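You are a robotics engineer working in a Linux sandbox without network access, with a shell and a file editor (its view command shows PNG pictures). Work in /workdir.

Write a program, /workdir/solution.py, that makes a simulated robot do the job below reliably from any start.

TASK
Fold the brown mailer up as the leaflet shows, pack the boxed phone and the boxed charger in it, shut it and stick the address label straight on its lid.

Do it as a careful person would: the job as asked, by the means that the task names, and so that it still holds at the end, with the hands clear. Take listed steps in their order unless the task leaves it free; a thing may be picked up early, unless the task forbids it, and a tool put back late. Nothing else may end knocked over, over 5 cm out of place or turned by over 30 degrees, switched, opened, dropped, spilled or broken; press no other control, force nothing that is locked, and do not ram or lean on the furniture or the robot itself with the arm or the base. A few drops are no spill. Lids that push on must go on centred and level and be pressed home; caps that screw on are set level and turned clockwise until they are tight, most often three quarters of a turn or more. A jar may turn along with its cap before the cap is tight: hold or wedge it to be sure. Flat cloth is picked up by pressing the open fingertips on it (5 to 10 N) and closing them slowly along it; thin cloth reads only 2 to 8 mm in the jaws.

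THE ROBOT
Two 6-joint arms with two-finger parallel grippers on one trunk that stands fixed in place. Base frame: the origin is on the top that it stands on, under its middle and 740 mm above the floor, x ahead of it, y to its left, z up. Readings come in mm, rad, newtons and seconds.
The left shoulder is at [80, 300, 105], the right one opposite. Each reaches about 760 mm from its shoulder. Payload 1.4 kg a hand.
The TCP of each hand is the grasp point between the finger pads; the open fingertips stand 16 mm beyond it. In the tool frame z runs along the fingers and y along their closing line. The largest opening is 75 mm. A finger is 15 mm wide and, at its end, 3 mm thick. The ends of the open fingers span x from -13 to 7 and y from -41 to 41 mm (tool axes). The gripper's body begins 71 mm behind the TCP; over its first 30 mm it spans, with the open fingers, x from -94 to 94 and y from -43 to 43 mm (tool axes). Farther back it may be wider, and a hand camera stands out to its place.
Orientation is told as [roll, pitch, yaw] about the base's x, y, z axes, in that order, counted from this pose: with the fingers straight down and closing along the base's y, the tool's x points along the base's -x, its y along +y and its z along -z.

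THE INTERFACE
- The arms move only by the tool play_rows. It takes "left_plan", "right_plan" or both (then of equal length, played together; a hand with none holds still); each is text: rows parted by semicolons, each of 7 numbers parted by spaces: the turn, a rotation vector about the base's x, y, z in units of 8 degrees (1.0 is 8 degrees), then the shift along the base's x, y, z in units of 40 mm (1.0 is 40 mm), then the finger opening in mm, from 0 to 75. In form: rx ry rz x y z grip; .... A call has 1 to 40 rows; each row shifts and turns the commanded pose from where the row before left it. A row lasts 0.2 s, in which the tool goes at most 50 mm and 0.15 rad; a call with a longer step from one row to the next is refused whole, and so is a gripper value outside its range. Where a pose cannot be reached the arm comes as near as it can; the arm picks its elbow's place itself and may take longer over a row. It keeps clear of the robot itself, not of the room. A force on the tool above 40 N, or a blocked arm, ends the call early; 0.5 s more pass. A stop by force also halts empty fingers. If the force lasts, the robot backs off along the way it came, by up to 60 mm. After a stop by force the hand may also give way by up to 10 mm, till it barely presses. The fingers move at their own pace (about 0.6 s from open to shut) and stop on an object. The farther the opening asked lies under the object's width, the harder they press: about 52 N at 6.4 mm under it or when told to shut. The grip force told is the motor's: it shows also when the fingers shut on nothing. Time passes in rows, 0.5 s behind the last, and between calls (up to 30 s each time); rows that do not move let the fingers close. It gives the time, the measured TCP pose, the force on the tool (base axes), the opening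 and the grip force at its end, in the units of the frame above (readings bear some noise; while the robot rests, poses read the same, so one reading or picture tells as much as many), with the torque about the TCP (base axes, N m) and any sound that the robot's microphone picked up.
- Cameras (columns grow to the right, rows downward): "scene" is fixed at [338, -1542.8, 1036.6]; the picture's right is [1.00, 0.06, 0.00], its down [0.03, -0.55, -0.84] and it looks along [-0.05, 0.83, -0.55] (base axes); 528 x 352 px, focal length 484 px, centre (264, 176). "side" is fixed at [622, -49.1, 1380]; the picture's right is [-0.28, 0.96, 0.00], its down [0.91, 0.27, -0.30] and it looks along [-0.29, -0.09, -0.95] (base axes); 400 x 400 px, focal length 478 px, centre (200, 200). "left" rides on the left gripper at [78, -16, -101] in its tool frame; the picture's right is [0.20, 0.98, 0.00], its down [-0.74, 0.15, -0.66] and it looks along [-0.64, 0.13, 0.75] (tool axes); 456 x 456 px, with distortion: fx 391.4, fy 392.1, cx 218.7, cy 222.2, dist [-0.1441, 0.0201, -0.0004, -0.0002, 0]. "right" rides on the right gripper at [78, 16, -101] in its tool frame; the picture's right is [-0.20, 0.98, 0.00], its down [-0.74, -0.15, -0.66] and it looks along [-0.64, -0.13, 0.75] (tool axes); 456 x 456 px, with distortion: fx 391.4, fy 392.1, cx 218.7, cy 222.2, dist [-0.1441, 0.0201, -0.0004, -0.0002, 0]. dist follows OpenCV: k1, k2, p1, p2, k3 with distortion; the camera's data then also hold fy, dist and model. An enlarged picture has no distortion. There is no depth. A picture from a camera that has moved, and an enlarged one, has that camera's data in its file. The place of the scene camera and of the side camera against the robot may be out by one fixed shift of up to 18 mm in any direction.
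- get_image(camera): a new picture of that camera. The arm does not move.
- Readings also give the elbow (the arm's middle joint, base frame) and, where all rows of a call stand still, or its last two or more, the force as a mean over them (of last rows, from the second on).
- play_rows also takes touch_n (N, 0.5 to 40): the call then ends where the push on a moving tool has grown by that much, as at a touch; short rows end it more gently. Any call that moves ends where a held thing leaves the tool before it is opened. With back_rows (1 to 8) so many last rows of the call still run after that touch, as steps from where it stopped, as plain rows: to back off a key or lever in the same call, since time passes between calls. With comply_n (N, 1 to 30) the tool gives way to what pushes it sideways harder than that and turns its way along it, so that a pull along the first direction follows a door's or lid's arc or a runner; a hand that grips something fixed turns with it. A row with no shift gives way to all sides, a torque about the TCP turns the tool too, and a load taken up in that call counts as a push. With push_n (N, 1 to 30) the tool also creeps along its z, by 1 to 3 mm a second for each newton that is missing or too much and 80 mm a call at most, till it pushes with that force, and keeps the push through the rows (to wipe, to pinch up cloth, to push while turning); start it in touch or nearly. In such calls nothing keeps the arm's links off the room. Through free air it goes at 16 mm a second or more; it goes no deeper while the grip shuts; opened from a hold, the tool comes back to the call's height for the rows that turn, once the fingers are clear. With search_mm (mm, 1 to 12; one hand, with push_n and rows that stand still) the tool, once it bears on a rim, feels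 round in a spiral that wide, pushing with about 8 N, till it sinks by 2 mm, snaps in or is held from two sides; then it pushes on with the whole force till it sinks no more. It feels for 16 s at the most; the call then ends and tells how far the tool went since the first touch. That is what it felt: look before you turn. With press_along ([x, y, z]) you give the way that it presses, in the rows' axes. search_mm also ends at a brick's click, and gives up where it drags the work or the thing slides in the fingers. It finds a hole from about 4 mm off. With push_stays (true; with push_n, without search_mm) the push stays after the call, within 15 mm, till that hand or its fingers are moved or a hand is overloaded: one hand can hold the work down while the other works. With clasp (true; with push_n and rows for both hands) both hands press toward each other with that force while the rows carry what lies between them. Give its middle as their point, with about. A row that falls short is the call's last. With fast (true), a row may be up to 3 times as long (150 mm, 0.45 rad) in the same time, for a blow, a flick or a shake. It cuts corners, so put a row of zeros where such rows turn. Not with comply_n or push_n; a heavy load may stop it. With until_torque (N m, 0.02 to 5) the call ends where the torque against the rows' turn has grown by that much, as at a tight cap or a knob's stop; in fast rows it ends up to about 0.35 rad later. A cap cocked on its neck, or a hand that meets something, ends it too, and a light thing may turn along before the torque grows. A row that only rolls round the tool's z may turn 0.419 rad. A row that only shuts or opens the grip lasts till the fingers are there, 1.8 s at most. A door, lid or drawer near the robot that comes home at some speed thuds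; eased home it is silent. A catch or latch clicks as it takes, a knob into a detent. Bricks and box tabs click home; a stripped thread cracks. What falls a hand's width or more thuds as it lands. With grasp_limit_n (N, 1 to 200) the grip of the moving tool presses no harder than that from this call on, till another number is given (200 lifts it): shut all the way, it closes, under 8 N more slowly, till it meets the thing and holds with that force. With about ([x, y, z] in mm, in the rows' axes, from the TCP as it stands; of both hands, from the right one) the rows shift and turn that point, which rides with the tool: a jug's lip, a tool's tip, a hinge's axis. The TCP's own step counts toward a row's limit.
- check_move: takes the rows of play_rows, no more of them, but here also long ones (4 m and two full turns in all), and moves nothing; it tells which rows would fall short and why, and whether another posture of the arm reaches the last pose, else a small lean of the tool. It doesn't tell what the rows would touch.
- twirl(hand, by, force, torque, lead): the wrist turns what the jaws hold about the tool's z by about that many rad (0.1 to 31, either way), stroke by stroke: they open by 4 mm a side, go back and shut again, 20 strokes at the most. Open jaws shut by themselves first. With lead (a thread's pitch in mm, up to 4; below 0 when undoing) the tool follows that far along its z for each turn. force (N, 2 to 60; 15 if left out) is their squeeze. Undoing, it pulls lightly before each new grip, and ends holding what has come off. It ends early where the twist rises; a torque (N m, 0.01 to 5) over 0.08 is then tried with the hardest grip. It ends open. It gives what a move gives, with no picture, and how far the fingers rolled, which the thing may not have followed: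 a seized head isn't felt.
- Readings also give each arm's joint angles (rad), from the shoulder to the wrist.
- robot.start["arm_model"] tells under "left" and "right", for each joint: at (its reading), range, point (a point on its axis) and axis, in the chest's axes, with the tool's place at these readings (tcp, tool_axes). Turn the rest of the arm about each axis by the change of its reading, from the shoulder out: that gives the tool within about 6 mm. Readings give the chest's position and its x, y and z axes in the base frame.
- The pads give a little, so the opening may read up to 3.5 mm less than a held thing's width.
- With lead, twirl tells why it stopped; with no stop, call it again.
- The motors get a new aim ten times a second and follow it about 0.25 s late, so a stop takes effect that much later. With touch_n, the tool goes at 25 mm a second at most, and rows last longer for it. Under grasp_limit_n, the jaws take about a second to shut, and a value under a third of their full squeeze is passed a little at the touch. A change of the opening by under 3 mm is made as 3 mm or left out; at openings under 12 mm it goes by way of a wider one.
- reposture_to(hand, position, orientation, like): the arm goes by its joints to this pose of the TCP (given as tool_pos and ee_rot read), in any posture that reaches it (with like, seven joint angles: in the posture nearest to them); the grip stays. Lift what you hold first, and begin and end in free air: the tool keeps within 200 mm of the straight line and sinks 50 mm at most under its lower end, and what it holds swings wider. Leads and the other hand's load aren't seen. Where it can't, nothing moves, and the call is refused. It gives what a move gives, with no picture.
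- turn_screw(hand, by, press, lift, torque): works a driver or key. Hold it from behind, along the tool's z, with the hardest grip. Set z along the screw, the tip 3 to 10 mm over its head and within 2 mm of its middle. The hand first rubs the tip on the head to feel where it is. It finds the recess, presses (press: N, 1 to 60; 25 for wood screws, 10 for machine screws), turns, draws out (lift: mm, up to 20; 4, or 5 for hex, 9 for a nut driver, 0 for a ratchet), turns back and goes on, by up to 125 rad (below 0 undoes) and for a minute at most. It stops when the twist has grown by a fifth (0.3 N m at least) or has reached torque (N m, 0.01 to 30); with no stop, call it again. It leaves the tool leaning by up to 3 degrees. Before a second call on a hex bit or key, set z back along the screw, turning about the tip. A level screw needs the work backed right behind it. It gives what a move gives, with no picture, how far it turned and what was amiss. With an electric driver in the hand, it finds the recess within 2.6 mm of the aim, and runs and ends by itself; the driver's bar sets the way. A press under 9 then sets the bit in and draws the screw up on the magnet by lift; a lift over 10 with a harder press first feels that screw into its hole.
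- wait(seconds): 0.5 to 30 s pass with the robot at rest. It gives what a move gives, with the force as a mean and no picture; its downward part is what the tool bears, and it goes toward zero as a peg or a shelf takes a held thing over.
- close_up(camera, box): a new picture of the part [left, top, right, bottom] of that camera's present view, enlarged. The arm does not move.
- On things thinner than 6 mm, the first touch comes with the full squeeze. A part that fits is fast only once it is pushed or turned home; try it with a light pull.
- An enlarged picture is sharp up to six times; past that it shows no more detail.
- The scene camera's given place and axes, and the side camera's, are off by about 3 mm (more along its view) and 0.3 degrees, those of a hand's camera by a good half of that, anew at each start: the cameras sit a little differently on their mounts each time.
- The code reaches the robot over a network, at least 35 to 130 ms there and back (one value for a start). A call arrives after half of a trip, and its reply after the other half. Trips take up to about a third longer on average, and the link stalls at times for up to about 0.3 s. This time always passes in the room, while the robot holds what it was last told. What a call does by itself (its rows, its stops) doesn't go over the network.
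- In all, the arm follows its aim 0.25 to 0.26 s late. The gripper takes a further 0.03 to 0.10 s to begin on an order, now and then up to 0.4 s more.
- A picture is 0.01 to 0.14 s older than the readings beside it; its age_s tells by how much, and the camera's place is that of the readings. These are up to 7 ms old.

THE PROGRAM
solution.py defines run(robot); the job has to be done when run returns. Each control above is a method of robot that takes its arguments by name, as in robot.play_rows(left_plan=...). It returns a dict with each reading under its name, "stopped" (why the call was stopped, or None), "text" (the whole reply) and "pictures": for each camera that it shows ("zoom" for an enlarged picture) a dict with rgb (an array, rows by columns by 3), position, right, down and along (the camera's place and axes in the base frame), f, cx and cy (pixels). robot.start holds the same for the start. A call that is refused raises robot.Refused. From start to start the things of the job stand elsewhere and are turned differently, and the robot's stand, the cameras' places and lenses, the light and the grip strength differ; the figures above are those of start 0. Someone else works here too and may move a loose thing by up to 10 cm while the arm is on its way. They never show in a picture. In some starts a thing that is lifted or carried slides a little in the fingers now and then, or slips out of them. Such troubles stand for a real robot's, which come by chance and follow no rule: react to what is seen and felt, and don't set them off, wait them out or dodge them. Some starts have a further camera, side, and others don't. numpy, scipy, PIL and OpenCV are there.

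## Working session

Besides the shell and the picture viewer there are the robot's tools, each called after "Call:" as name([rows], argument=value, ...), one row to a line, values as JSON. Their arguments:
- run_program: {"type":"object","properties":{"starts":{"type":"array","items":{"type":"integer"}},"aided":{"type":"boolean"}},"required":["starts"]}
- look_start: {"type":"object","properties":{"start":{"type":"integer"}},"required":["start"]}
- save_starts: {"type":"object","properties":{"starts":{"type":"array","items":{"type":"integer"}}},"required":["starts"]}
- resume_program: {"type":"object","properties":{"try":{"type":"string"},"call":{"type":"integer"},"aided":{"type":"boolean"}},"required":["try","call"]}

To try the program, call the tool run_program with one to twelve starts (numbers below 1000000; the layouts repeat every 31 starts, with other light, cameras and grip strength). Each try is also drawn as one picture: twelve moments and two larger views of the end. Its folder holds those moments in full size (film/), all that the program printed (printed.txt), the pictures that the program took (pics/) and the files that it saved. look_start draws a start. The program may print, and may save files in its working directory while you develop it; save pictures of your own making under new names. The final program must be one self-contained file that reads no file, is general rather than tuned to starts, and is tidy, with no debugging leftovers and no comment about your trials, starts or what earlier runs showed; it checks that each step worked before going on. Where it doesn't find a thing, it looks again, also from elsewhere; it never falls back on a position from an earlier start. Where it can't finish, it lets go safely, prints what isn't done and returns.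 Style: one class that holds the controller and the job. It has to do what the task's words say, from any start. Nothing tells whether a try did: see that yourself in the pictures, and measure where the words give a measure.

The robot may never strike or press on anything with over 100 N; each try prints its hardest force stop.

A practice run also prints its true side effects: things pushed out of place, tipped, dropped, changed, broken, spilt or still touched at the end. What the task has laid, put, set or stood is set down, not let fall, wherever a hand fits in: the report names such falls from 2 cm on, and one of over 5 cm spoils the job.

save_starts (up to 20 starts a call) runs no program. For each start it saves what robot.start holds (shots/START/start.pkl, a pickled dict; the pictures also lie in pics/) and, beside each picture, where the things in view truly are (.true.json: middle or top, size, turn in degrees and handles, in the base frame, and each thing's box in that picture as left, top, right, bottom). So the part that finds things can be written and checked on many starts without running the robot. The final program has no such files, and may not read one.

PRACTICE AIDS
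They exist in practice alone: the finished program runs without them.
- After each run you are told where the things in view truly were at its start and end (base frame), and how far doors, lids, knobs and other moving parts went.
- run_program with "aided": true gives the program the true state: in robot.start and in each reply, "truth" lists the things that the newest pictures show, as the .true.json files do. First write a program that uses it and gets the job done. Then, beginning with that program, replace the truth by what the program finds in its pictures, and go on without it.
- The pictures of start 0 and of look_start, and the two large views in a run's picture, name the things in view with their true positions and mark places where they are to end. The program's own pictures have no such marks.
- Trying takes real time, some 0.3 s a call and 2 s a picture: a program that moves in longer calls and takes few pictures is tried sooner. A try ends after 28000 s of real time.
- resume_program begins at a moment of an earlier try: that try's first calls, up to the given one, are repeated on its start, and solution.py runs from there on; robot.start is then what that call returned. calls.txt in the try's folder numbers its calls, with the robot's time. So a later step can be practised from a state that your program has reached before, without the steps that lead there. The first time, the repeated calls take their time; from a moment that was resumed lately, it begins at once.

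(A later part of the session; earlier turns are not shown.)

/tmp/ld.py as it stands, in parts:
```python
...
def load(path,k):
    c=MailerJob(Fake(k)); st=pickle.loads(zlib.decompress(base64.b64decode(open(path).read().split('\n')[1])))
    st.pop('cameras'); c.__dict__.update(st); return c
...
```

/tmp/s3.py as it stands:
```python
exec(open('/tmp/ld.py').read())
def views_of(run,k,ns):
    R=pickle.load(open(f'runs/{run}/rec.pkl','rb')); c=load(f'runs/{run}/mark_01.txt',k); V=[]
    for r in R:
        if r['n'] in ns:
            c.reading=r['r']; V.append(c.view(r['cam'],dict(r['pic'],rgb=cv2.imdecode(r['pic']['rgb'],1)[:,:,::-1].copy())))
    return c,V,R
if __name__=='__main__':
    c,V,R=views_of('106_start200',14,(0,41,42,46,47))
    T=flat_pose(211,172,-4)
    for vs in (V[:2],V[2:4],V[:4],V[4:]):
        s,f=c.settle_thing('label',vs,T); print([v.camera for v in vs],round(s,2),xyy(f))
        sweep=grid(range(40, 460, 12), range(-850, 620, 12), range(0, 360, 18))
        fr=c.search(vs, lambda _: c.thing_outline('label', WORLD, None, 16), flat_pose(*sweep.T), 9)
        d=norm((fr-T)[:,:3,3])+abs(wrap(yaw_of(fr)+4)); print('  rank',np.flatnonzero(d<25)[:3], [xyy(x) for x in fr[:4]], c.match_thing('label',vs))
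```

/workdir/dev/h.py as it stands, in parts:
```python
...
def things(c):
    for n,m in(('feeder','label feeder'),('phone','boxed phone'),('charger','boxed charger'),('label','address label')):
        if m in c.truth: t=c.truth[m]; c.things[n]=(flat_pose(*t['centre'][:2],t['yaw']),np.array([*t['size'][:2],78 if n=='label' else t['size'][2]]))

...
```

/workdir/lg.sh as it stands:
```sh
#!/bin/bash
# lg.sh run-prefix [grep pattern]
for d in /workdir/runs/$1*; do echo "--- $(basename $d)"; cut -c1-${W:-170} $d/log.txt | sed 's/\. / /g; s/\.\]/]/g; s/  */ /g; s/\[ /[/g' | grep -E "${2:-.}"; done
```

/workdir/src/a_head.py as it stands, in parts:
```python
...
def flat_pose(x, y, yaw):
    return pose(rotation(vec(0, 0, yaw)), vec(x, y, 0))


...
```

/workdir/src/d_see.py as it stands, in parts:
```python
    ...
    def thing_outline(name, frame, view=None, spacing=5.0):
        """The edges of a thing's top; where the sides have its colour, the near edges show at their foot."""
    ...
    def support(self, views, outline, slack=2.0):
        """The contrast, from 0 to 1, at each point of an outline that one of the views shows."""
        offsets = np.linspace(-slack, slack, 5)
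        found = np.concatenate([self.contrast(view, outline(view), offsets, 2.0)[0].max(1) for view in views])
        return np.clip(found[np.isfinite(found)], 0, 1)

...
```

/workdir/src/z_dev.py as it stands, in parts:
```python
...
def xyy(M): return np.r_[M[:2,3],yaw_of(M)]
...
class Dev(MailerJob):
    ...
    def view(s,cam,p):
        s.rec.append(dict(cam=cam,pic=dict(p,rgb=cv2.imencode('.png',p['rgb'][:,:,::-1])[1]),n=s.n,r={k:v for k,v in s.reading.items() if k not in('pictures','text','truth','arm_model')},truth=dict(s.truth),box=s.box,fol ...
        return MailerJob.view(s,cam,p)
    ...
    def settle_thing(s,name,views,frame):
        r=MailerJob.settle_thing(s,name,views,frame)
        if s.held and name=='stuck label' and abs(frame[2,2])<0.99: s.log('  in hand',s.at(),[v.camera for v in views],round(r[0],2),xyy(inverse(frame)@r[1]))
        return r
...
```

View /workdir/view/a.png

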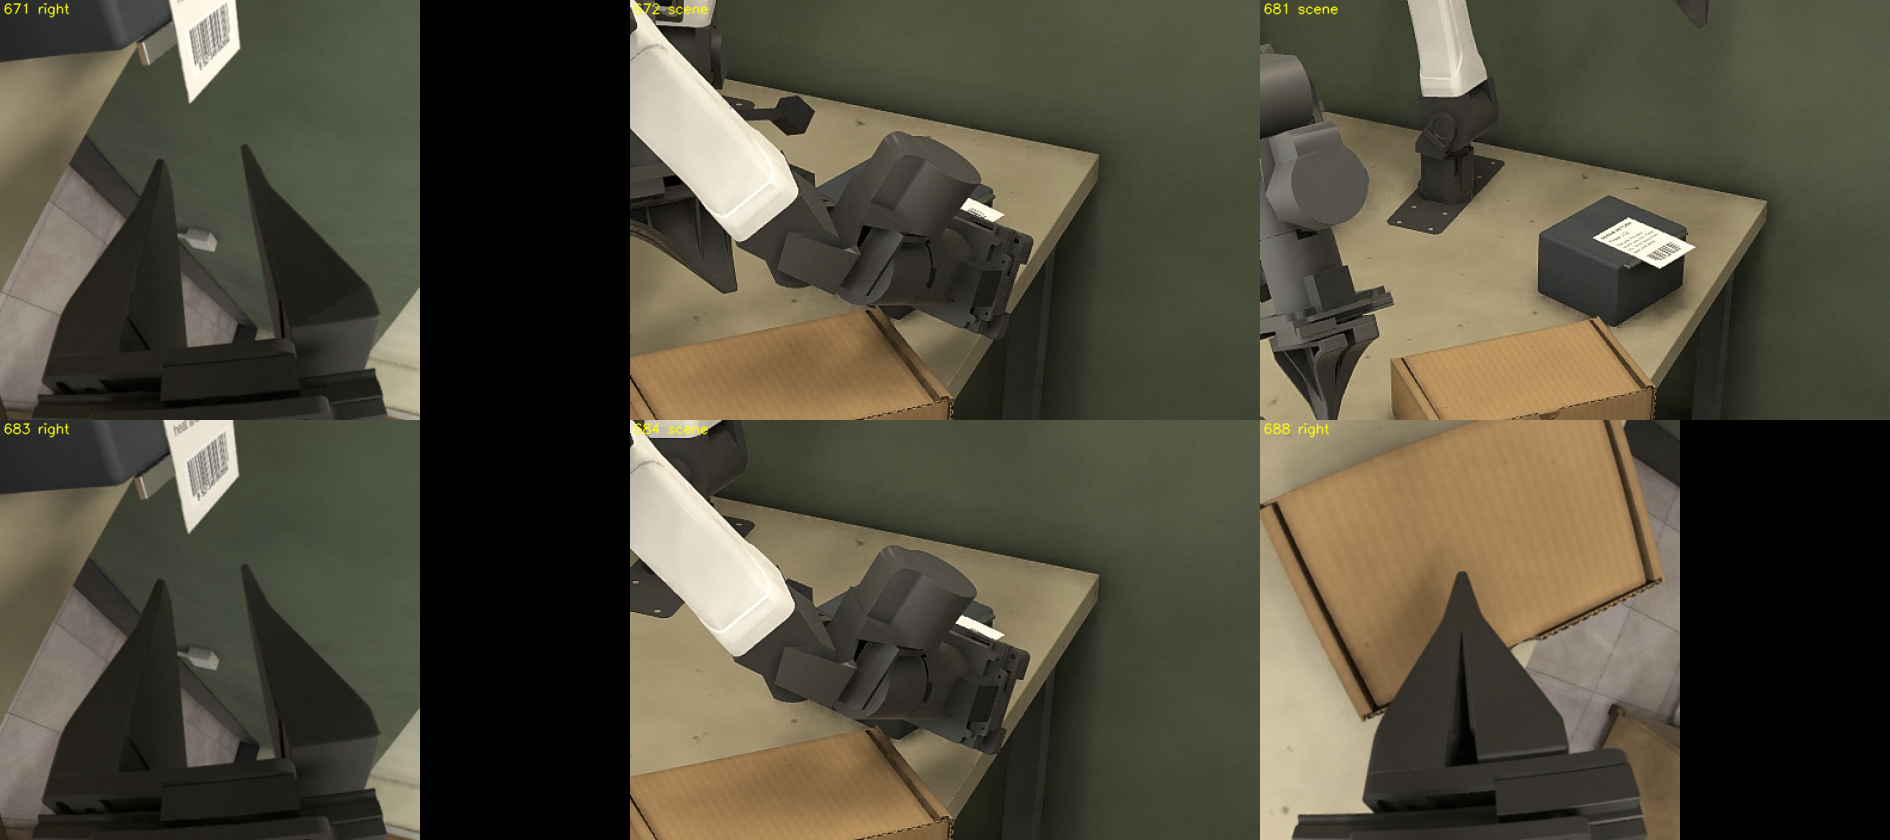

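```bash
cd /workdir; cat > /tmp/t1.py <<'E'
exec(open('/tmp/s3.py').read().split("if __name__")[0])
def views_m(run,k,ns,mark):
    R=pickle.load(open(f'runs/{run}/rec.pkl','rb')); c=load(f'runs/{run}/mark_{mark}.txt',k); V=[]
    for r in R:
        if r['n'] in ns:
            c.reading=r['r']; V.append(c.view(r['cam'],dict(r['pic'],rgb=cv2.imdecode(r['pic']['rgb'],1)[:,:,::-1].copy())))
    return c,V,R
for ns in ((671,672),(683,684),(693,694)):
    c,V,R=views_m('109_start233',0,ns,'17')
    was=c.things['label']
    for d in ((0,0,0),(30,0,0),(0,30,0),(-30,0,0),(0,-30,0),(0,-60,0),(0,0,30)):
        w=was@flat_pose(*d)
        s,f=c.settle_thing('label',V,w)
        seen=c.support(V,lambda view:c.thing_outline('label',f,view))
        print(ns,d,round(s,2),len(seen),seen.mean().round(2),xyy(f),xyy(was))
E
python3 /tmp/t1.py; grep -n "LOOKS" -A12 src/a_head.py | head -40
```

```text
(671, 672) (0, 0, 0) 0.28 37 0.88 [352. 151. -19.] [355. 154. -19.]
(671, 672) (30, 0, 0) 0.14 44 0.36 [397. 138. -14.] [355. 154. -19.]
(671, 672) (0, 30, 0) 0.21 46 0.52 [361. 176. -22.] [355. 154. -19.]
(671, 672) (-30, 0, 0) 0.13 44 0.35 [337. 167. -30.] [355. 154. -19.]
(671, 672) (0, -30, 0) 0.27 38 0.82 [351. 149. -19.] [355. 154. -19.]
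(671, 672) (0, -60, 0) 0.13 49 0.31 [336. 112. -26.] [355. 154. -19.]
(671, 672) (0, 0, 30) 0.17 44 0.46 [348. 143.  -4.] [355. 154. -19.]
(683, 684) (0, 0, 0) 0.27 36 0.84 [353. 150. -16.] [355. 154. -19.]
(683, 684) (30, 0, 0) 0.12 33 0.43 [387. 138. -23.] [355. 154. -19.]
(683, 684) (0, 30, 0) 0.17 41 0.5 [358. 170.  -9.] [355. 154. -19.]
(683, 684) (-30, 0, 0) 0.11 42 0.3 [339. 171. -36.] [355. 154. -19.]
(683, 684) (0, -30, 0) 0.26 39 0.78 [352. 146. -15.] [355. 154. -19.]
(683, 684) (0, -60, 0) 0.13 48 0.31 [338. 112. -24.] [355. 154. -19.]
(683, 684) (0, 0, 30) 0.27 37 0.83 [353. 149. -14.] [355. 154. -19.]
(693, 694) (0, 0, 0) 0.26 39 0.84 [353. 152. -18.] [355. 154. -19.]
(693, 694) (30, 0, 0) 0.2 54 0.43 [400. 141.  -4.] [355. 154. -19.]
(693, 694) (0, 30, 0) 0.18 50 0.44 [360. 180.  -7.] [355. 154. -19.]
(693, 694) (-30, 0, 0) 0.11 41 0.31 [340. 170. -35.] [355. 154. -19.]
(693, 694) (0, -30, 0) 0.26 38 0.79 [352. 147. -14.] [355. 154. -19.]
(693, 694) (0, -60, 0) 0.13 43 0.36 [336. 113. -26.] [355. 154. -19.]
(693, 694) (0, 0, 30) 0.27 39 0.87 [354. 149. -14.] [355. 154. -19.]
95:LOOKS = {
96-    'phone': [([(-42, -28), (67.5, -28), (67.5, 28), (-42, 28)], BRIGHT / 0.4, False),
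97-              ([(-42, 28), (-67.5, 28), (-67.5, -28), (-42, -28), (-42, 28)], TEAL, False)],
98-    'charger': [([(40, -23), (40, 23), (-40, 23), (-40, -23), (40, -23)], BLUE, True)],
99-    'label': [([(15, 30), (-45, 30), (-45, -30), (15, -30)], BRIGHT / 0.9, False),
100-              ([(25, -30), (45, -30), (45, 30), (25, 30)], BRIGHT / 0.45, False),
101-              ([(0, 60), (-97, 60), (-97, -60), (0, -60)], -BRIGHT / 0.6, True)],
102-    'stuck label': [([(45, -30), (45, 30), (-45, 30), (-45, -30), (45, -30)], -BROWN, False)]}
103-
104-
105-def vec(*values):
106-    return np.stack(np.broadcast_arrays(*values), -1).astype(float)
107-
```

```bash
cd /workdir; cat src/g_fold.py; grep "latch" runs/109_start244/log.txt | cut -c1-700 | sed 's/\. / /g; s/\.\]/]/g; s/  */ /g; s/\[ /[/g'
```

```text
    # ---------------------------------------------------------------- folding

    def riding(self, name, folds, place, axes, give, **more):
        """A stop that is given in the flat blank's frame and rides with a panel."""
        panel = panel_poses({**self.folds, **folds})[name]
        return stop(apply(panel, place), panel[:3, :3] @ axes, give, folds, **more)

    def bear(self, end, task):
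        """Press a leaning wall nearly flat and keep it there, so that it springs back to upright."""
        for _ in range(14):
            force = rotate(inverse(self.box), self.force(task.hand))
            tip = apply(inverse(self.box), self.tip(task.hand)) + GIVE_PER_N * force
            angle = bearing(vec(end * tip[0] - 66.4, tip[2] - CARD / 2))
            if angle > 153 or norm(force) > 34:
                break
            along, across = vec(end * cos(angle), 0, sin(angle)), vec(-end * sin(angle), 0, cos(angle))
            ahead = min(7, 160 - angle) * across + np.clip(force @ along / 2, -4, 4) * along
            if not self.nudge(task.hand, rotate(self.box, ahead), step=4):
                break
        self.wait(10)

    def front_ways(self):
        """Hook a fingertip under the front wall, where it hangs over the table's edge, and raise it."""
        for side, y in product(SIDES, (-80, -45, 45, 80)):
            def at(place, angle):
                return stop(place, tool_axes(180, 0.3 * angle - 35, side * (45 - 0.1 * angle)), (10, 10, 10),
                            {'front': angle}, point=(6, 0, 16))
            stops = [at(place, 0) for place in ((160, y, 30), (150, y, -15), (116, y, -15))]
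            stops += [at(wall_point(1, a, 48, y) - (14 * sin(a), 0, 1.5), a) for a in range(0, 121, 20)]
            stops[-1].then = self.pause(2)
            stops += [at(wall_point(1, 80, 60, y, 12), 68), at(wall_point(1, 70, 85, y, 25), 68)]
            yield way(stops, FRONT, brace((-20, y / 2, 7), (25, 60)), abs(y) / 60, {'front': 62})

    def back_ways(self):
        """Hook a fingertip under the flap, where it hangs over the table's edge, and raise lid and back wall as one.

        A lid that has given way at its own crease stands clear, and the fingertip goes under the wall itself.
        """
        radius, aside = (224, 57) if self.folds['lid'] < 35 else (44, 82)
        for side, lean in product(SIDES, (0, 15, 30)):
            def at(place, angle):
                return stop(place, pitched_axes(side, lean, -56), (10, 10, 10), {'back': angle})
            y = -side * aside
            stops = [at((-66.4 - radius - out, y, z), 0) for out, z in ((58, 28), (48, -15), (0, -15))]
            stops += [at(wall_point(-1, a, radius, y, 2), a) for a in range(5, 111, 15)]
            stops[-1].then = self.pause(3)
            stops += [at(wall_point(-1, 85, radius, y, 5), 85), at(wall_point(-1, 65, radius + 10, y, 40), 62)]
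            yield way(stops, BACK, LID_BRACE, lean / 20, {'back': 62})

    def crease_ways(self, end):
        """Fold a raised wall far over from its outer face."""
        name, radius = WALLS[end], 55 - 5 * end
        for side, lean, y in product(SIDES, (0, 20), (-25, 25)):
            def at(angle, behind, fold=90):
                return stop(wall_point(end, angle, radius, y, behind), pitched_axes(side, lean, 52 * end), (10, 12, 12),
                            {name: min(angle, fold)})
            start = self.folds[name]
            stops = [at(start + 10, 45, start), *[at(angle, -2) for angle in np.linspace(start, 135, 5)]]
            stops[-1].then, stops[-1].folds[name] = partial(self.bear, end), 120 + 30 * end
            stops += [at(130, 2), at(105, 2), at(80, 2), at(80, 30)]
            touched, hold = (FRONT, brace((-22, y, 7), (8, 30))) if end > 0 else (BACK, LID_BRACE)
            yield way(stops, touched, hold, lean / 20, dict(zip(touched, (92, -38, -38, -28))))

    def ear_ways(self, end, side):
        """Push an ear round from its outer face, far beyond square."""
        name = (WALLS[end] + ' ear', side)
        start = min(0, self.folds[name])

        def at(angle, radius=50, height=None, behind=4, fold=None, **more):
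            height = height or np.interp(angle, (60, 130), (16, 24))
            place = apply(panel_poses({WALLS[end]: 90, name: angle})[name],
                          (end * (66.4 + height), side * (104.8 + radius), -behind))
            roll = side * np.interp(fold or angle, (60, 130), (52, 25))
            return stop(place, rolled_axes(20, roll), (10, 15, 20), **more)

        stops = [at(start, 60, 70, 32), at(start, behind=28), *map(at, np.linspace(start, 150, 8)[:-1]),
                 at(150, firm=15, then=self.pause(10)), at(125), at(100), at(80, 50, 75, fold=130)]
        yield way(stops, [name], brace((10, -40 * side, 7), (20, 30)), result={name: 90})

    def side_ways(self, side):
        """Raise a side from beyond the table's edge, and roll its inner wall down with one finger on each wall."""
        walls = [(part, side) for part in ('outer', 'rim', 'inner')]

        def at(x, y, z, roll=54, **more):
            return stop((x, side * y, z), rolled_axes(25, side * roll), (0, 12 + roll / 7, 0), **more)

        def around(inner, outer, **more):
            return astride(*[vec(15, side * y, z) for y, z in (inner, outer)], rolled_axes(25, 0), **more)

        stops = [at(end * x, 94, z) for end in SIDES for x, z in ((54, 82), (52, 53), (28, 51), (26, 82))]
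        stops += [at(-42, 265, 30), at(-42, 260, -12), at(-42, 212, -12)]
        stops += [at(min(15, 1.2 * a - 42), 108.2 + 103 * cos(a) - 14 * sin(a) * (a < 60), 1.5 + 103 * sin(a))
                  for a in (10, 30, 50, 70, 88)]
        if self.folds['outer', side] > 25:
            stops = [around((130, 135), (180, 80)), around((100, 115), (150, 60))]
        stops += [around(inner, outer, firm=15) for inner, outer in (
            ((84, 94), (124, 54)), ((84, 78), (114, 50)), ((91, 68), (111, 50)), ((94, 57), (110, 46)))]
        stops += [around((95, 51), (110, 43), firm=15, then=self.crease_rim), around((88, 30), (111, 28), firm=5),
                  at(15, 105.5, 27, -5, opening=24, firm=1, then=self.latch), at(15, 105, 95, 0, opening=30)]
        yield way(stops, walls + [('front ear', side), ('back ear', side)], brace((10, -40 * side, 7), (20, 30)),
                  result=dict(zip(walls, (90, 81, 99))))

    def roll(self, side, task):
        self.heard = ''
        self.follow(task)
        if 'click' in self.heard:
            latched = {**dict.fromkeys((*task.way.skip, *WALLS.values()), 90), **task.way.result}
            self.folds.update(latched)
            self.fast.update(latched)

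    def crease_rim(self, task):
        """Wedge the fingers down over a double wall, so that it keeps its fold at the top and not further down."""
        self.move(task.hand, grip=0, rest=6, grasp_limit_n=10)
        if self.nudge(task.hand, vec(0, 0, -18), step=2):
            self.wait(5)
        self.move(task.hand, grip=24, grasp_limit_n=200)

    def latch(self, task):
        """Squeeze a double wall until its tabs are over their slots, then ease the grip and stroke it down."""
        hand, start = task.hand, self.aim[task.hand]
        for depth, squeeze in ((0, 6), (3, 3)):
            if 'click' in self.heard:
                break
            self.move(hand, raised(start, depth), step=4)
            self.move(hand, raised(start, depth - 8), grip=0, step=2)
            self.move(hand, rest=4, grasp_limit_n=squeeze)
            if 'click' not in self.heard:
                self.move(hand, raised(start, -18), step=2)
            self.move(hand, grip=24, rest=2, grasp_limit_n=200)

    def flap_ways(self):
        """Pinch the flap from its end and turn it far over."""
        start, lid = self.folds['flap'], self.folds['lid']
        for side, slant in product(SIDES, (65, 50)):
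            axes = axes_along(vec(cos(slant), -side * sin(slant), 0), vec(sin(slant), side * cos(slant), 0))

            def at(angle, opening=0, back=0, then=None):
                return self.riding('flap', {'flap': angle, 'lid': lid - angle / 10},
                                   (-273, 45 * side, 1.5) - back * axes[:, 2], axes,
                                   (10, 15, 10) if back else (0, 5, 0), opening=opening, then=then)
            stops = [at(start, 36, 70), at(start, 36), *map(at, np.linspace(start, 122, 8)[:-1]),
                     at(122, then=self.pause(10)), at(105), at(88), at(70), at(70, 30), at(70, 30, 62)]
            yield way(stops, ['flap', 'lid'], brace((20, -55 * side, 7), (10, 15)), (65 - slant) / 15, {'flap': 70})

    def wing_ways(self, side):
        """Push a wing round with one finger, and nip it nearly flat against the lid with the other behind the lid."""
        name = ('wing', side)
        for camera, slant in product(SIDES, (80, 62)):
            axes = axes_along(vec(cos(slant), -side * sin(slant), 0), camera * vec(sin(slant), side * cos(slant), 0))

            def at(out, height, opening=60, tilt=8, sway=0, **more):
                place = (np.interp(out, (-20, 20), (-195, -168)), side * (96.4 + out), height - opening / 2)
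                return self.riding('lid', {'lid': self.folds['lid'] + sway}, place,
                                   rotation((side * tilt, 0, 0)) @ axes, (6, 8, 0), opening=opening, **more)

            stops = [at(85, -22), at(40, -18), at(35, 14, sway=12, firm=12), at(24, 27, sway=12, firm=12),
                     at(10, 37, sway=7)]
            if self.folds[name] > 45:
                stops = [at(70, 36)]
            stops += [at(-12, 37), at(-32, 28, 40, 4), at(-36, 6, 12, 0, firm=1, then=self.pause(4)),
                      at(-32, 28, 40, 4), at(-5, 34), at(30, 34), at(70, 34)]
            yield way(stops, [name, 'lid'], brace((-25, 30 * side, 7), (15, 40)), (80 - slant) / 18, {name: 92})

    def shut_ways(self):
        """Curl the flap in between the open fingers and press the lid down, with the other hand behind the mailer.

        A lid that stands open is creased first. The fingertip then bears on the root of the flap and toward the
        lid's crease, which holds the mailer down.
        """
        start, flap = 90 - self.folds['lid'], self.folds['flap']
        for side, lean in product(SIDES, (0, 14, 28)):
            def over(rise, above=2, then=None):
                pitch, short = np.interp(rise, (20, 110), (-5, -20)), np.interp(rise, (80, 115), (7, -2))
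                place = flap_point(rise, flap, 14, above, short) - 14 * vec(cos(pitch), 0, -sin(pitch))
                return stop(place, pitched_axes(side, lean, pitch), (8, 15, 15), {'lid': 90 - rise}, 28, then=then)

            def around(rise, curl=120, above=0, slope=None, opening=None, **more):
                first = lid_point(rise, 32, 1.5 + above)
                span = flap_point(rise, curl, 36) - first
                if slope is not None:
                    span = (opening or norm(span)) * vec(cos(slope), 0, sin(slope))
                return astride(first, first + span, pitched_axes(side, lean, 0), folds={'lid': 90 - rise}, **more)

            crease = [over(start, 30), *map(over, np.linspace(start, 14, 8)[:-1]), over(14, then=self.pause(6)),
                      over(26), over(40), over(52, 25)] if start > 65 else []
            rest = 51 if crease else start
            stops = [*crease, around(rest, above=25, slope=rest - 48, opening=75)]
            stops += [around(rise, curl, firm=25)
                      for rise, curl in ((38, flap), (37, 92), (34, 120), (26, 120), (19, 120))]
            stops += [around(17, slope=-15, firm=1), around(10, slope=5, firm=25),
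                      around(1, slope=5, firm=25, then=lambda task: self.press(task.hand, 8, 6)),
                      around(1, above=40, slope=5)]
            hold = brace((-70, 0, 36), (0, 40), pitched_axes(*grid(SIDES, (0, 20, 35), [-35]).T), force=0,
                         skip=['back'], start=len(crease))
            yield way(stops, ['front', *LID], hold, lean / 12, {'lid': 39} if crease else SHUT,
                      until=len(crease) or None, loose=True)
 latch [-94 54] F32 w23.7 | [-95 54] F32 w23.7 | [-99 67] F9 w0.1 box[-4 5 -2] front=91 fe-=90 o-=88 back=86 r-=97 i-=12 be-=89 | [-99 67] F10 w0.1 | [-100 68] F9 w0.1 | [-97 68] F10 w23.7 | [-98 54] F25 w23.8 box[-6 4 -4] o-=79 r-=92 | [-101 53] F32 w0.0 | [-101 53] F29 w0.0 | [-100 68] F8 w0.0 | [-102 69] F8 w23.9 box[-11 13 -5] o-=75 i-=15
 latch [-80 39] F5 w23.7 | [-80 39] F5 w23.7 | [-87 25] F2 w0.0 o-=89 r-=98 i-=63 be-=90 | [-87 24] F3 w0.0 | [-85 16] F5 w0.0 | [-74 19] F6 w23.1 | [-81 34] F-3 w23.5 r-=96 i-=66 | [-89 26] F-0 w0.0 | [-89 26] F-0 w0.0 | [-86 15] F7 w0.0 | [-76 16] F6 w23.1 r-=98 i-=61
 latch [-81 39] F5 w23.5 | [-81 39] F5 w23.5 | [-88 25] F4 w0.0 box[-2 2 0] o-=89 back=90 r-=98 i-=63 be-=90 | [-88 25] F4 w0.0 | [-86 17] F6 w0.0 | [-75 18] F4 w23.2 | [-82 33] F-3 w23.5 r-=95 i-=67 | [-91 27] F3 w0.0 | [-91 27] F3 w0.0 | [-88 16] F5 w0.0 | [-77 18] F5 w23.1 r-=98 i-=62
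 latch [-81 38] F5 w23.5 | [-81 38] F5 w23.5 | [-87 24] F5 w0.0 o-=89 r-=98 i-=64 be-=90 | [-87 24] F2 w0.0 | [-86 17] F7 w0.0 | [-76 19] F7 w23.1 | [-83 32] F-3 w23.5 box[0 -3 -0] r-=95 i-=67 | [-92 27] F1 w0.0 | [-92 27] F2 w0.0 | [-88 14] F4 w0.0 | [-77 15] F3 w23.1 box[-0 -5 -0] r-=98 i-=61
 latch [-75 55] F24 w23.4 | [-75 55] F24 w23.4 | [-84 52] F31 w0.0 box[-2 3 -0] fe-=125 o-=73 back=92 i-=57 be-=130 | [-84 52] F31 w0.0 | [-79 64] F11 w0.0 | [-69 65] F12 w23.7 | [-74 50] F27 w23.2 fe-=110 o-=74 r-=39 i-=80 be-=109 | [-83 47] F35 w0.0 | [-83 46] F33 w0.0 | [-72 61] F14 w9.9 | [-68 62] F12 w23.4 box[-4 0 -1] fe-=107 r-=43 i-=76 be-=105
 latch [-82 56] F28 w23.7 | [-82 56] F28 w23.7 | [-90 67] F12 w0.7 box[-2 4 -1] front=89 fe-=126 o-=67 back=89 r-=71 i-=42 be-=130 | [-90 67] F12 w0.6 | [-90 67] F13 w0.1 | [-84 68] F12 w23.9 | [-86 54] F36 w23.9 box[-4 3 -2] fe-=109 r-=62 i-=54 be-=113 | [-87 68] F10 w0.6 | [-87 68] F11 w0.6 | [-84 67] F12 w0.1 | [-78 68] F12 w23.8 box[-13 3 -3] fe-=101 o-=65 r-=64 i-=52 be-=106
```

```bash
cd /workdir; cat src/z_dev.py; W=260 ./lg.sh 109 'latch' | cut -c1-200 | head -50
```

```text
import pickle, base64, traceback, zlib, time
np.set_printoptions(precision=1, suppress=True, linewidth=200)
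SKIP=('left_','right_','time','chest','right joints','left joints','hardest press','stops so far')
NAMES={'front wall':'front','back wall':'back','lid':'lid','tuck flap':'flap'}
for w,s_ in(('left',-1),('right',1)):
    NAMES.update({w+' front ear':('front ear',s_),w+' back ear':('back ear',s_),w+' outer wall':('outer',s_),w+' wall top':('rim',s_),w+' inner wall':('inner',s_)})
TN={'phone':'boxed phone','charger':'boxed charger','label':'address label','feeder':'label feeder'}
def short(k): return k if isinstance(k,str) else ''.join(w[0] for w in k[0].split())+'+-'[k[1]<0]
def true_state(truth,near):
    m=truth['brown mailer']; y=yaw_of(near); F={}
    for k,t in truth.items():
        if 'now' in t: F[NAMES.get(k) or (('wing',-1 if 'left' in k else 1) if 'left' in k or 'right' in k else 'flap')]=t['now'] or 0.
    return flat_pose(m['centre'][0],m['centre'][1],y+wrap(m['yaw']-90-y,180)),F
def xyy(M): return np.r_[M[:2,3],yaw_of(M)]
class Proxy:
    def __init__(s,robot,dev): s.r,s.d=robot,dev; s.start=robot.start; s.Refused=robot.Refused
    def __getattr__(s,name):
        def call(**k):
            r=getattr(s.r,name)(**k); s.d.n+=1; s.d.note(r); return r
        return call
class Dev(MailerJob):
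    def __init__(s,robot):
        s.f=open('log.txt','w'); s.rec=[]; s.n=0; s.truth={}; s.shown=0; s.dry='dry' in vars(type(robot)); robot=Proxy(robot,s)
        if 'STATE' in globals():
            s.__dict__.update(pickle.loads(zlib.decompress(base64.b64decode(STATE)))); s.robot=robot; s.failures=(RuntimeError,ValueError,LookupError,robot.Refused); s.reading=robot.start; s.sheet=s.flat_sheet()
        else:
            if any(norm(np.subtract(p,t['centre'][:2]))<4 for p in NOSIDE for t in robot.start.get('truth',[]) if t['name']=='brown mailer'): robot.start=dict(robot.start,pictures={k:v for k,v in robot.start['pictures'].items() if k!='side'})
            MailerJob.__init__(s,robot)
        globals()['print']=lambda *a,p=print,**k: p(*a,**k) if k else s.log('NOTE',*a)
        s.note(robot.start)
    def log(s,*a): print(*a,file=s.f,flush=True)
    def at(s): return f"#{s.n} {s.reading['time']:.0f}s"
    def note(s,r):
        for t in r.get('truth',[]) or []: s.truth[t['name'].replace('brown mailer ','')]=dict(t,at=s.n)
    def take(s,r):
        MailerJob.take(s,r)
        extra=[l for l in r['text'].split('\n') if not l.startswith(SKIP) and 'changed by as much' not in l and l.strip()]
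        key=re.sub(r'[-\d.]+','',' '.join(extra)); same=key==getattr(s,'key',''); s.key=key
        if extra and not same: s.log('   >>',s.at(),' | '.join(extra).replace(', approached as far as the arm can','').replace('; the commanded pose is now the measured one','').replace(' (the readings are from after the stop)','')[:200])
    def view(s,cam,p):
        s.rec.append(dict(cam=cam,pic=dict(p,rgb=cv2.imencode('.png',p['rgb'][:,:,::-1])[1]),n=s.n,r={k:v for k,v in s.reading.items() if k not in('pictures','text','truth','arm_model')},truth=dict(s.truth),box=s.box,folds=dict(s.folds),things=dict(s.things),edge=s.edge,err=dict(s.errors),wall=s.wall))
        return MailerJob.view(s,cam,p)
    def angles(s,tag=''):
        if 'brown mailer' not in s.truth: return s.log(f'  E{s.at()}',tag,xyy(s.box),' '.join(f'{short(k)}={v:.0f}' for k,v in s.folds.items() if abs(v)>3))
        B,F=true_state(s.truth,s.box); d=xyy(s.box)-xyy(B); d[2]=wrap(d[2])
        old=getattr(s,'F1',{}); s.F1=dict(F); s.F0=dict(F)
        s.log(f'  T{s.at()}',tag,xyy(B).round(),*['err',d.round()]*bool(norm(d)>2.5),*['TILT',s.truth['brown mailer']['tilt']]*bool(s.truth['brown mailer']['tilt']),' '.join(f"{short(k)}={F[k]:.0f}"+(f'({s.folds[k]-F[k]:+.0f})' if abs(s.folds[k]-F[k])>4.5 else '') for k in HINGES if k in F and max(abs(F[k]-old.get(k,0)),abs(s.folds[k]-F[k])-2)>2.5))
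    def misses(s):
        out=[]
        for n,F in s.things.items():
            T=s.truth.get(TN.get(n))
            if T and n!='feeder': out.append(f"{n} {np.r_[F[:2,3]-T['centre'][:2],wrap(yaw_of(F)-T['yaw']+90*(n=='label'),180)]}")
        return ' '.join(out)
    def mark(s,name):
        s.wait(0.5)
        st={k:v for k,v in s.__dict__.items() if k not in('robot','failures','f','rec','reading','shown','sheet','dry','step','trace','backdrop')}; st['backdrop']=s.backdrop
        st['cameras']={k:dict(v,rgb=np.zeros(v['rgb'].shape,np.uint8)) for k,v in s.cameras.items()}
        open(f'mark_{name}.txt','w').write(f'{s.n}\n'+base64.b64encode(zlib.compress(pickle.dumps(st))).decode())
    def sync(s,things=()):
        s.box,F=true_state(s.truth,s.box); s.folds.update(F)
        for n in things:
            x=s.truth.get(TN[n])
            if x: s.things[n]=flat_pose(*x['centre'][:2],x['yaw']-90*(n=='label')+90*(n!='label' and x['size'][1]>x['size'][0]))
            if n=='label': s.things['feeder']=s.things['label']@shift((-LABEL_ON_FEEDER,0,0))
    def survey(s):
        if s.box is not None: return
        MailerJob.survey(s); s.angles('survey'); s.log('  edge',round(s.edge),'wall',round(s.wall),s.misses())
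    def calibrate(s,views,reaches):
        r=MailerJob.calibrate(s,views,reaches)
        if len(r)<len(views)-2: s.log('  calib',len(r),len(views))
        return r
    def track(s,*a):
        r=MailerJob.track(s,*a); s.q.append(f'{r[0]:.2f}'); return r
    def look(s,touched=()):
        s.q=[]
        try: MailerJob.look(s,touched)
        finally: s.angles('q'+','.join(s.q) if len(s.q)>1 or s.q<['0.80'] else '')
        if s.label_place is not None:
            t=s.truth.get('address label'); s.log('  label',xyy(s.label_place),*([] if not t else [apply(inverse(true_state(s.truth,s.box)[0]),t['centre']),wrap(t['yaw']-s.truth['brown mailer']['yaw'],180),t['tilt']]))
    def seek(s,name):
        s.log('  seek',name,s.at()); r=MailerJob.seek(s,name); s.log('  ->',r,s.at(),s.misses()); return r
    def find_thing(s,name,views,near=None):
        r=MailerJob.find_thing(s,name,views,near)
        if near is not None: s.log('  at',s.at(),r,s.misses().split(name)[-1].split(']')[0],*(['moved',xyy(inverse(near)@s.things[name])] if r and norm(xyy(inverse(near)@s.things[name]))>4 else []))
        return r
    def carry(s,grips,boxes):
        s.log(s.at(),'carry',*[f'{h[0]}{apply(g,TIP).round()}' for h,g in grips.items()],'to',xyy(boxes[-1]).round()); return MailerJob.carry(s,grips,boxes)
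    def peek(s,tag,hand):
        s.zoom('side',s.mailer_points()[::6]) if getattr(s,'where','')!='label' else [s.zoom(k,s.tip(hand)[None],90) for k in ('side','scene')]; R=s.box[:3,:3].T
        s.log(f"   {s.at()} {tag} {hand[0]}{apply(inverse(s.box),s.tip(hand)).round()} lag{(R@s.lag(hand)).round()} F{(R@s.force(hand)).round()} w{s.opening(hand):.0f}",s.changes())
    def changes(s):
        if 'brown mailer' not in s.truth: return ''
        B,F=true_state(s.truth,s.box); old=getattr(s,'F0',{}); d=xyy(inverse(s.box)@B); out=[f'box{d.round()}']*bool(norm(d)>2.5)+[f'{short(k)}={v:.0f}' for k,v in F.items() if abs(v-old.get(k,0))>1.5]
        s.F0={**old,**{k:v for k,v in F.items() if abs(v-old.get(k,0))>1.5}}
        if getattr(s,'where','')=='label': t=s.truth['address label']; out.append(f"L{apply(inverse(B),t['centre']).round()} {wrap(t['yaw']-90-yaw_of(B),180):.0f} t{t['tilt']}")
        return ' '.join(out+['TILT']*bool(s.truth['brown mailer']['tilt']))
    def set_hold(s,task):
        MailerJob.set_hold(s,task); h=OTHER[task.hand]; d=rotate(inverse(s.box),s.tip(h)-apply(task.hold,TIP))
        if norm(d[:2])>4.5: s.log(f'   hold skid {d.round()}')
        if norm(s.force(h))>29 or PEEK: s.log('   hold F',s.force(h))
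    def bear(s,*a):
        s.loud=PEEK>1; MailerJob.bear(s,*a); s.loud=False
    def label(s,task):
        s.loud=PEEK>1; s.where='label'; MailerJob.label(s,task); s.where=''; s.loud=False
    def settle_thing(s,name,views,frame):
        r=MailerJob.settle_thing(s,name,views,frame)
        if s.held and name=='stuck label' and abs(frame[2,2])<0.99: s.log('  in hand',s.at(),[v.camera for v in views],round(r[0],2),xyy(inverse(frame)@r[1]))
        return r
    def latch(s,task):
        s.loud='latch'; s.trace=[]; s.brief(task.hand); MailerJob.latch(s,task); s.loud=False
        if len(s.trace)>5: s.log('   latch',' | '.join(s.trace))
    def brief(s,hand): s.trace.append(f"{apply(inverse(s.box),s.tip(hand))[1:].round()} F{s.force(hand)[2]:.0f} w{s.opening(hand):.1f}")
    def move(s,hand,*a,**k):
        r=MailerJob.move(s,hand,*a,**k)
        if getattr(s,'loud',0)=='latch':
            s.brief(hand)
            if len(s.trace)%4==3 and 'click' not in s.heard and 'brown mailer' in s.truth: s.zoom(s.fixed_cameras[0],s.mailer_points()[::6]); s.trace.append(s.changes()); s.trace[-2:]=[' '.join(s.trace[-2:])]
        elif getattr(s,'loud',0): s.peek('mv',hand)
        return r
    def follow(s,task):
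        s.tries+=1; s.loud=False
        if s.tries>TRIES: raise KeyboardInterrupt
        H=task.hold; s.log(s.at(),'do',task.hand[0],f'cost {task.cost:.1f}/{task.way.cost:.1f}',*([] if H is None else ['hold',apply(inverse(task.box)@H,TIP).round(),'z',(inverse(task.box)@H)[:3,2]]))
        for k,at in enumerate(task.way.stops):
            if (at.firm or at.then or s.k in ALL) and (PEEK or s.k in ALL):
                def then(task,old=at.then,k=k):
                    if old: old(task)
                    s.peek(f's{k}',task.hand)
                task.way.stops[k]=Record(**dict(vars(at),then=then))
        MailerJob.follow(s,task)
    def attempt(s,step,later):
        if step is not getattr(s,'step',None):
            s.step=None; s.mark(f'{getattr(s,"k",0)+1:02}'); s.k=getattr(s,'k',0)+1; s.log(f'== {s.k}',step.name,s.at()); s.tries=0; s.step=step
            if s.k>LAST: raise KeyboardInterrupt
        try: MailerJob.attempt(s,step,later)
        except Exception as e: s.log('  SETBACK',s.at(),tb()[4:]); raise
PEEK=False; TRIES=9; LAST=99; ALL=(); NOSIDE=()
def exp(c): c.work()
def tb():
    import sys; e=sys.exc_info(); return 'EXC '+repr(e[1])[:200]+' '+'>'.join(f'{f.name}:{f.lineno}' for f in traceback.extract_tb(e[2])[1:])
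def run(robot):
    c=Dev(robot); t=time.time()
    try: exp(c)
    except BaseException: c.log(tb())
    finally: c.log('end',c.at(),f'real {time.time()-t:.0f} cpu {time.process_time():.0f}'); pickle.dump(c.rec,open('rec.pkl','wb'))
--- 109_start222
--- 109_start231
--- 109_start232
 latch [-98 31] F5 w22.7 | [-98 31] F4 w22.7 | [-99 30] F15 w16.5 fe-=93 front=91 o-=90 r-=77 i-=91 be-=93 back=90 | [-101 29] F14 w18.0 | [-101 21] F16 w18.9 | [-99 24] F1 w24.0 | [-101 16] F-1 w24.1
--- 109_start233
--- 109_start234
--- 109_start241
--- 109_start242
 latch [-99 30] F5 w23.0 | [-99 30] F6 w23.0 | [-102 31] F1 w8.6 front=91 fe-=90 o-=90 r-=67 i-=113 back=91 | [-103 31] F1 w9.4 | [-103 16] F10 w10.4 | [-107 10] F3 w24.5
--- 109_start243
--- 109_start244
 latch [-94 54] F32 w23.7 | [-95 54] F32 w23.7 | [-99 67] F9 w0.1 box[-4 5 -2] front=91 fe-=90 o-=88 back=86 r-=97 i-=12 be-=89 | [-99 67] F10 w0.1 | [-100 68] F9 w0.1 | [-97 68] F10 w23.7 | [-98 54] 
 latch [-80 39] F5 w23.7 | [-80 39] F5 w23.7 | [-87 25] F2 w0.0 o-=89 r-=98 i-=63 be-=90 | [-87 24] F3 w0.0 | [-85 16] F5 w0.0 | [-74 19] F6 w23.1 | [-81 34] F-3 w23.5 r-=96 i-=66 | [-89 26] F-0 w0.0 
 latch [-81 39] F5 w23.5 | [-81 39] F5 w23.5 | [-88 25] F4 w0.0 box[-2 2 0] o-=89 back=90 r-=98 i-=63 be-=90 | [-88 25] F4 w0.0 | [-86 17] F6 w0.0 | [-75 18] F4 w23.2 | [-82 33] F-3 w23.5 r-=95 i-=67 
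 latch [-81 38] F5 w23.5 | [-81 38] F5 w23.5 | [-87 24] F5 w0.0 o-=89 r-=98 i-=64 be-=90 | [-87 24] F2 w0.0 | [-86 17] F7 w0.0 | [-76 19] F7 w23.1 | [-83 32] F-3 w23.5 box[0 -3 -0] r-=95 i-=67 | [-92 
 latch [-75 55] F24 w23.4 | [-75 55] F24 w23.4 | [-84 52] F31 w0.0 box[-2 3 -0] fe-=125 o-=73 back=92 i-=57 be-=130 | [-84 52] F31 w0.0 | [-79 64] F11 w0.0 | [-69 65] F12 w23.7 | [-74 50] F27 w23.2 fe
 latch [-82 56] F28 w23.7 | [-82 56] F28 w23.7 | [-90 67] F12 w0.7 box[-2 4 -1] front=89 fe-=126 o-=67 back=89 r-=71 i-=42 be-=130 | [-90 67] F12 w0.6 | [-90 67] F13 w0.1 | [-84 68] F12 w23.9 | [-86 5
--- 109_start245
--- 109_start246
 latch [-98 32] F2 w22.8 | [-98 32] F3 w22.8 | [-98 31] F14 w14.4 box[-1 2 0] fe-=93 o-=90 front=91 r-=74 i-=97 be-=92 back=88 | [-100 30] F13 w15.2 | [-101 20] F9 w16.4 | [-101 12] F2 w24.4 | [-103 2
--- 109_start247
```

View /workdir/runs/109_start244/film.png

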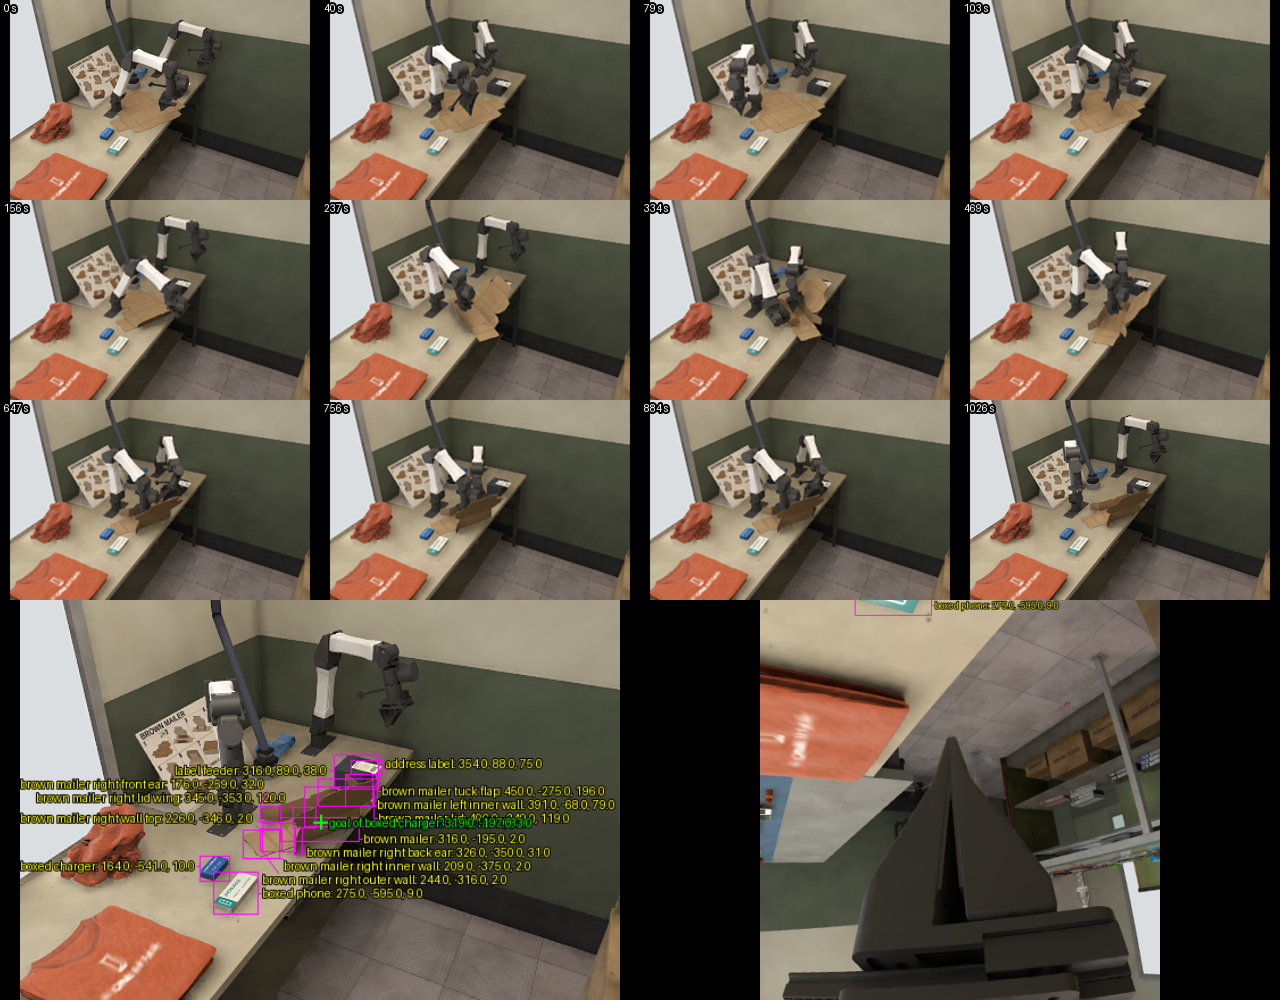

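```bash
cd /workdir; python3 - <<'E'
import pickle
R=pickle.load(open('runs/109_start244/rec.pkl','rb'))
print([(r['n'],r['cam']) for r in R if 220<r['n']<345])
E
cat src/f_place.py | sed -n '/def follow/,$p'; sed -n '/def strain/,/def nudge/p' src/b_arm.py
```

```text
[(227, 'side'), (228, 'scene'), (230, 'side'), (266, 'side'), (271, 'side'), (276, 'side'), (282, 'side'), (283, 'scene'), (286, 'side'), (321, 'side'), (326, 'side'), (331, 'side'), (337, 'side'), (338, 'scene'), (341, 'side')]
    def follow(self, task):
        """Take a hand through its stops. Where it is stopped before its way out, it goes back the way it came."""
        hand, stops, hold = task.hand, task.way.stops[:task.way.until], task.way.hold
        if hold and not hold.start:
            self.make_room(OTHER[hand], [backed(task.hold, 60), task.hold])
            self.set_hold(task)
            self.travel(hand, task.poses[0], stops[0].opening)
        else:
            self.make_room(hand, task.poses)
            self.travel(hand, task.poses[0], stops[0].opening)
            require(self.in_place(), 'the mailer was moved')
        first, openings = 1, [at.opening for at in stops]
        for end, at in enumerate(stops[1:], 2):
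            if not (at.firm or at.then or end == len(stops) or stops[end].firm):
                continue
            poses, grips = task.poses[first:end], openings[first:end]
            if at.firm:
                arrived = self.strain(hand, poses[0], at.firm, grips)
            else:
                arrived = self.move(hand, *poses, grip=grips, step=8)
            reached = first + norm((poses - self.tool(hand))[:, :3, 3]).argmin()
            if not arrived and hold and f'({OTHER[hand]} hand)' in self.reading['text']:
                self.anchor(OTHER[hand])
                self.press(OTHER[hand], hold.force / 2, 5)
                arrived = self.move(hand, *task.poses[reached:end], grip=openings[reached:end], step=8)
            if not arrived:
                way_out = slice(reached - 1, None, -1)
                if end == len(stops):
                    way_out = slice(reached, None)
                    self.lift_hold(task)
                self.move(hand, *task.poses[way_out], grip=openings[way_out], step=8)
                break
            if at.then:
                at.then(task)
            first = end
        if end == len(stops):
            self.folds.update(task.way.result)
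        self.lift_hold(task)

    def pause(self, seconds):
        return lambda task: self.wait(seconds)

    def carry(self, grips, boxes):
        """Slide the mailer through poses by some hands' grips, and return whether it came to the last."""
        for hand, grip in grips.items():
            if hand == next(iter(grips)):
                self.make_room(hand, boxes[::2] @ grip, self.surroundings(boxes[::2]).reshape(-1, 4, 4))
            self.travel(hand, self.box @ backed(grip, 45), 40 * self.pinchable())
        require(self.in_place(), 'the mailer was moved')
        poses = np.array([self.box, *boxes[1:]]) @ grip
        if all(self.move(hand, self.box @ grip) for hand, grip in grips.items()):
            if self.pinchable():
                self.move(hand, grip=0)
                self.move(hand, *raised(poses, 7), poses[-1], step=9)
            else:
                pressed = {'push_n': 11, 'press_along': [0, 0, -1], 'step': 5, 'both': len(grips) > 1}
                self.move(hand, *poses[[0] * 7], *poses, **pressed)
                self.nudge(hand, self.lag(hand) * (1, 1, 0), rest=2, **pressed)
            box = self.tool(hand) @ inverse(grip)
            self.box = flat_pose(*box[:2, 3], yaw_of(box))
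        for hand in grips:
            self.move(hand, grip=30 * self.pinchable())
            self.withdraw(hand, 50)
        self.look()
        return norm((self.box - boxes[-1])[:2, 3]) < 20 and abs(wrap(yaw_of(self.box) - yaw_of(boxes[-1]))) < 10
    def strain(self, hand, goal, most, grip=None, within=2.5):
        """Lead the command ahead of a loaded tool, by `most` mm at the most, until its tip is at the goal."""
        for share in (0.75, 1, 1):
            lead = share * self.lag(hand)
            if not self.move(hand, shift(lead * most / max(most, norm(lead))) @ goal, grip=grip, step=4):
                return False
            if norm(apply(goal, TIP) - self.tip(hand)) < within:
                break
        return True

    def press(self, hand, force, rows=9):
        """Bear on what lies just below the fingers, and keep bearing on it."""
        return self.move(hand, rest=rows, push_n=force, press_along=[0, 0, -1], push_stays=True)

    def rise(self, hand, height):
        self.anchor(hand)
        return self.nudge(hand, vec(0, 0, height), step=12)

    def withdraw(self, hand, distance):
        self.anchor(hand)
        return self.move(hand, backed(self.aim[hand], distance), step=12)
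```

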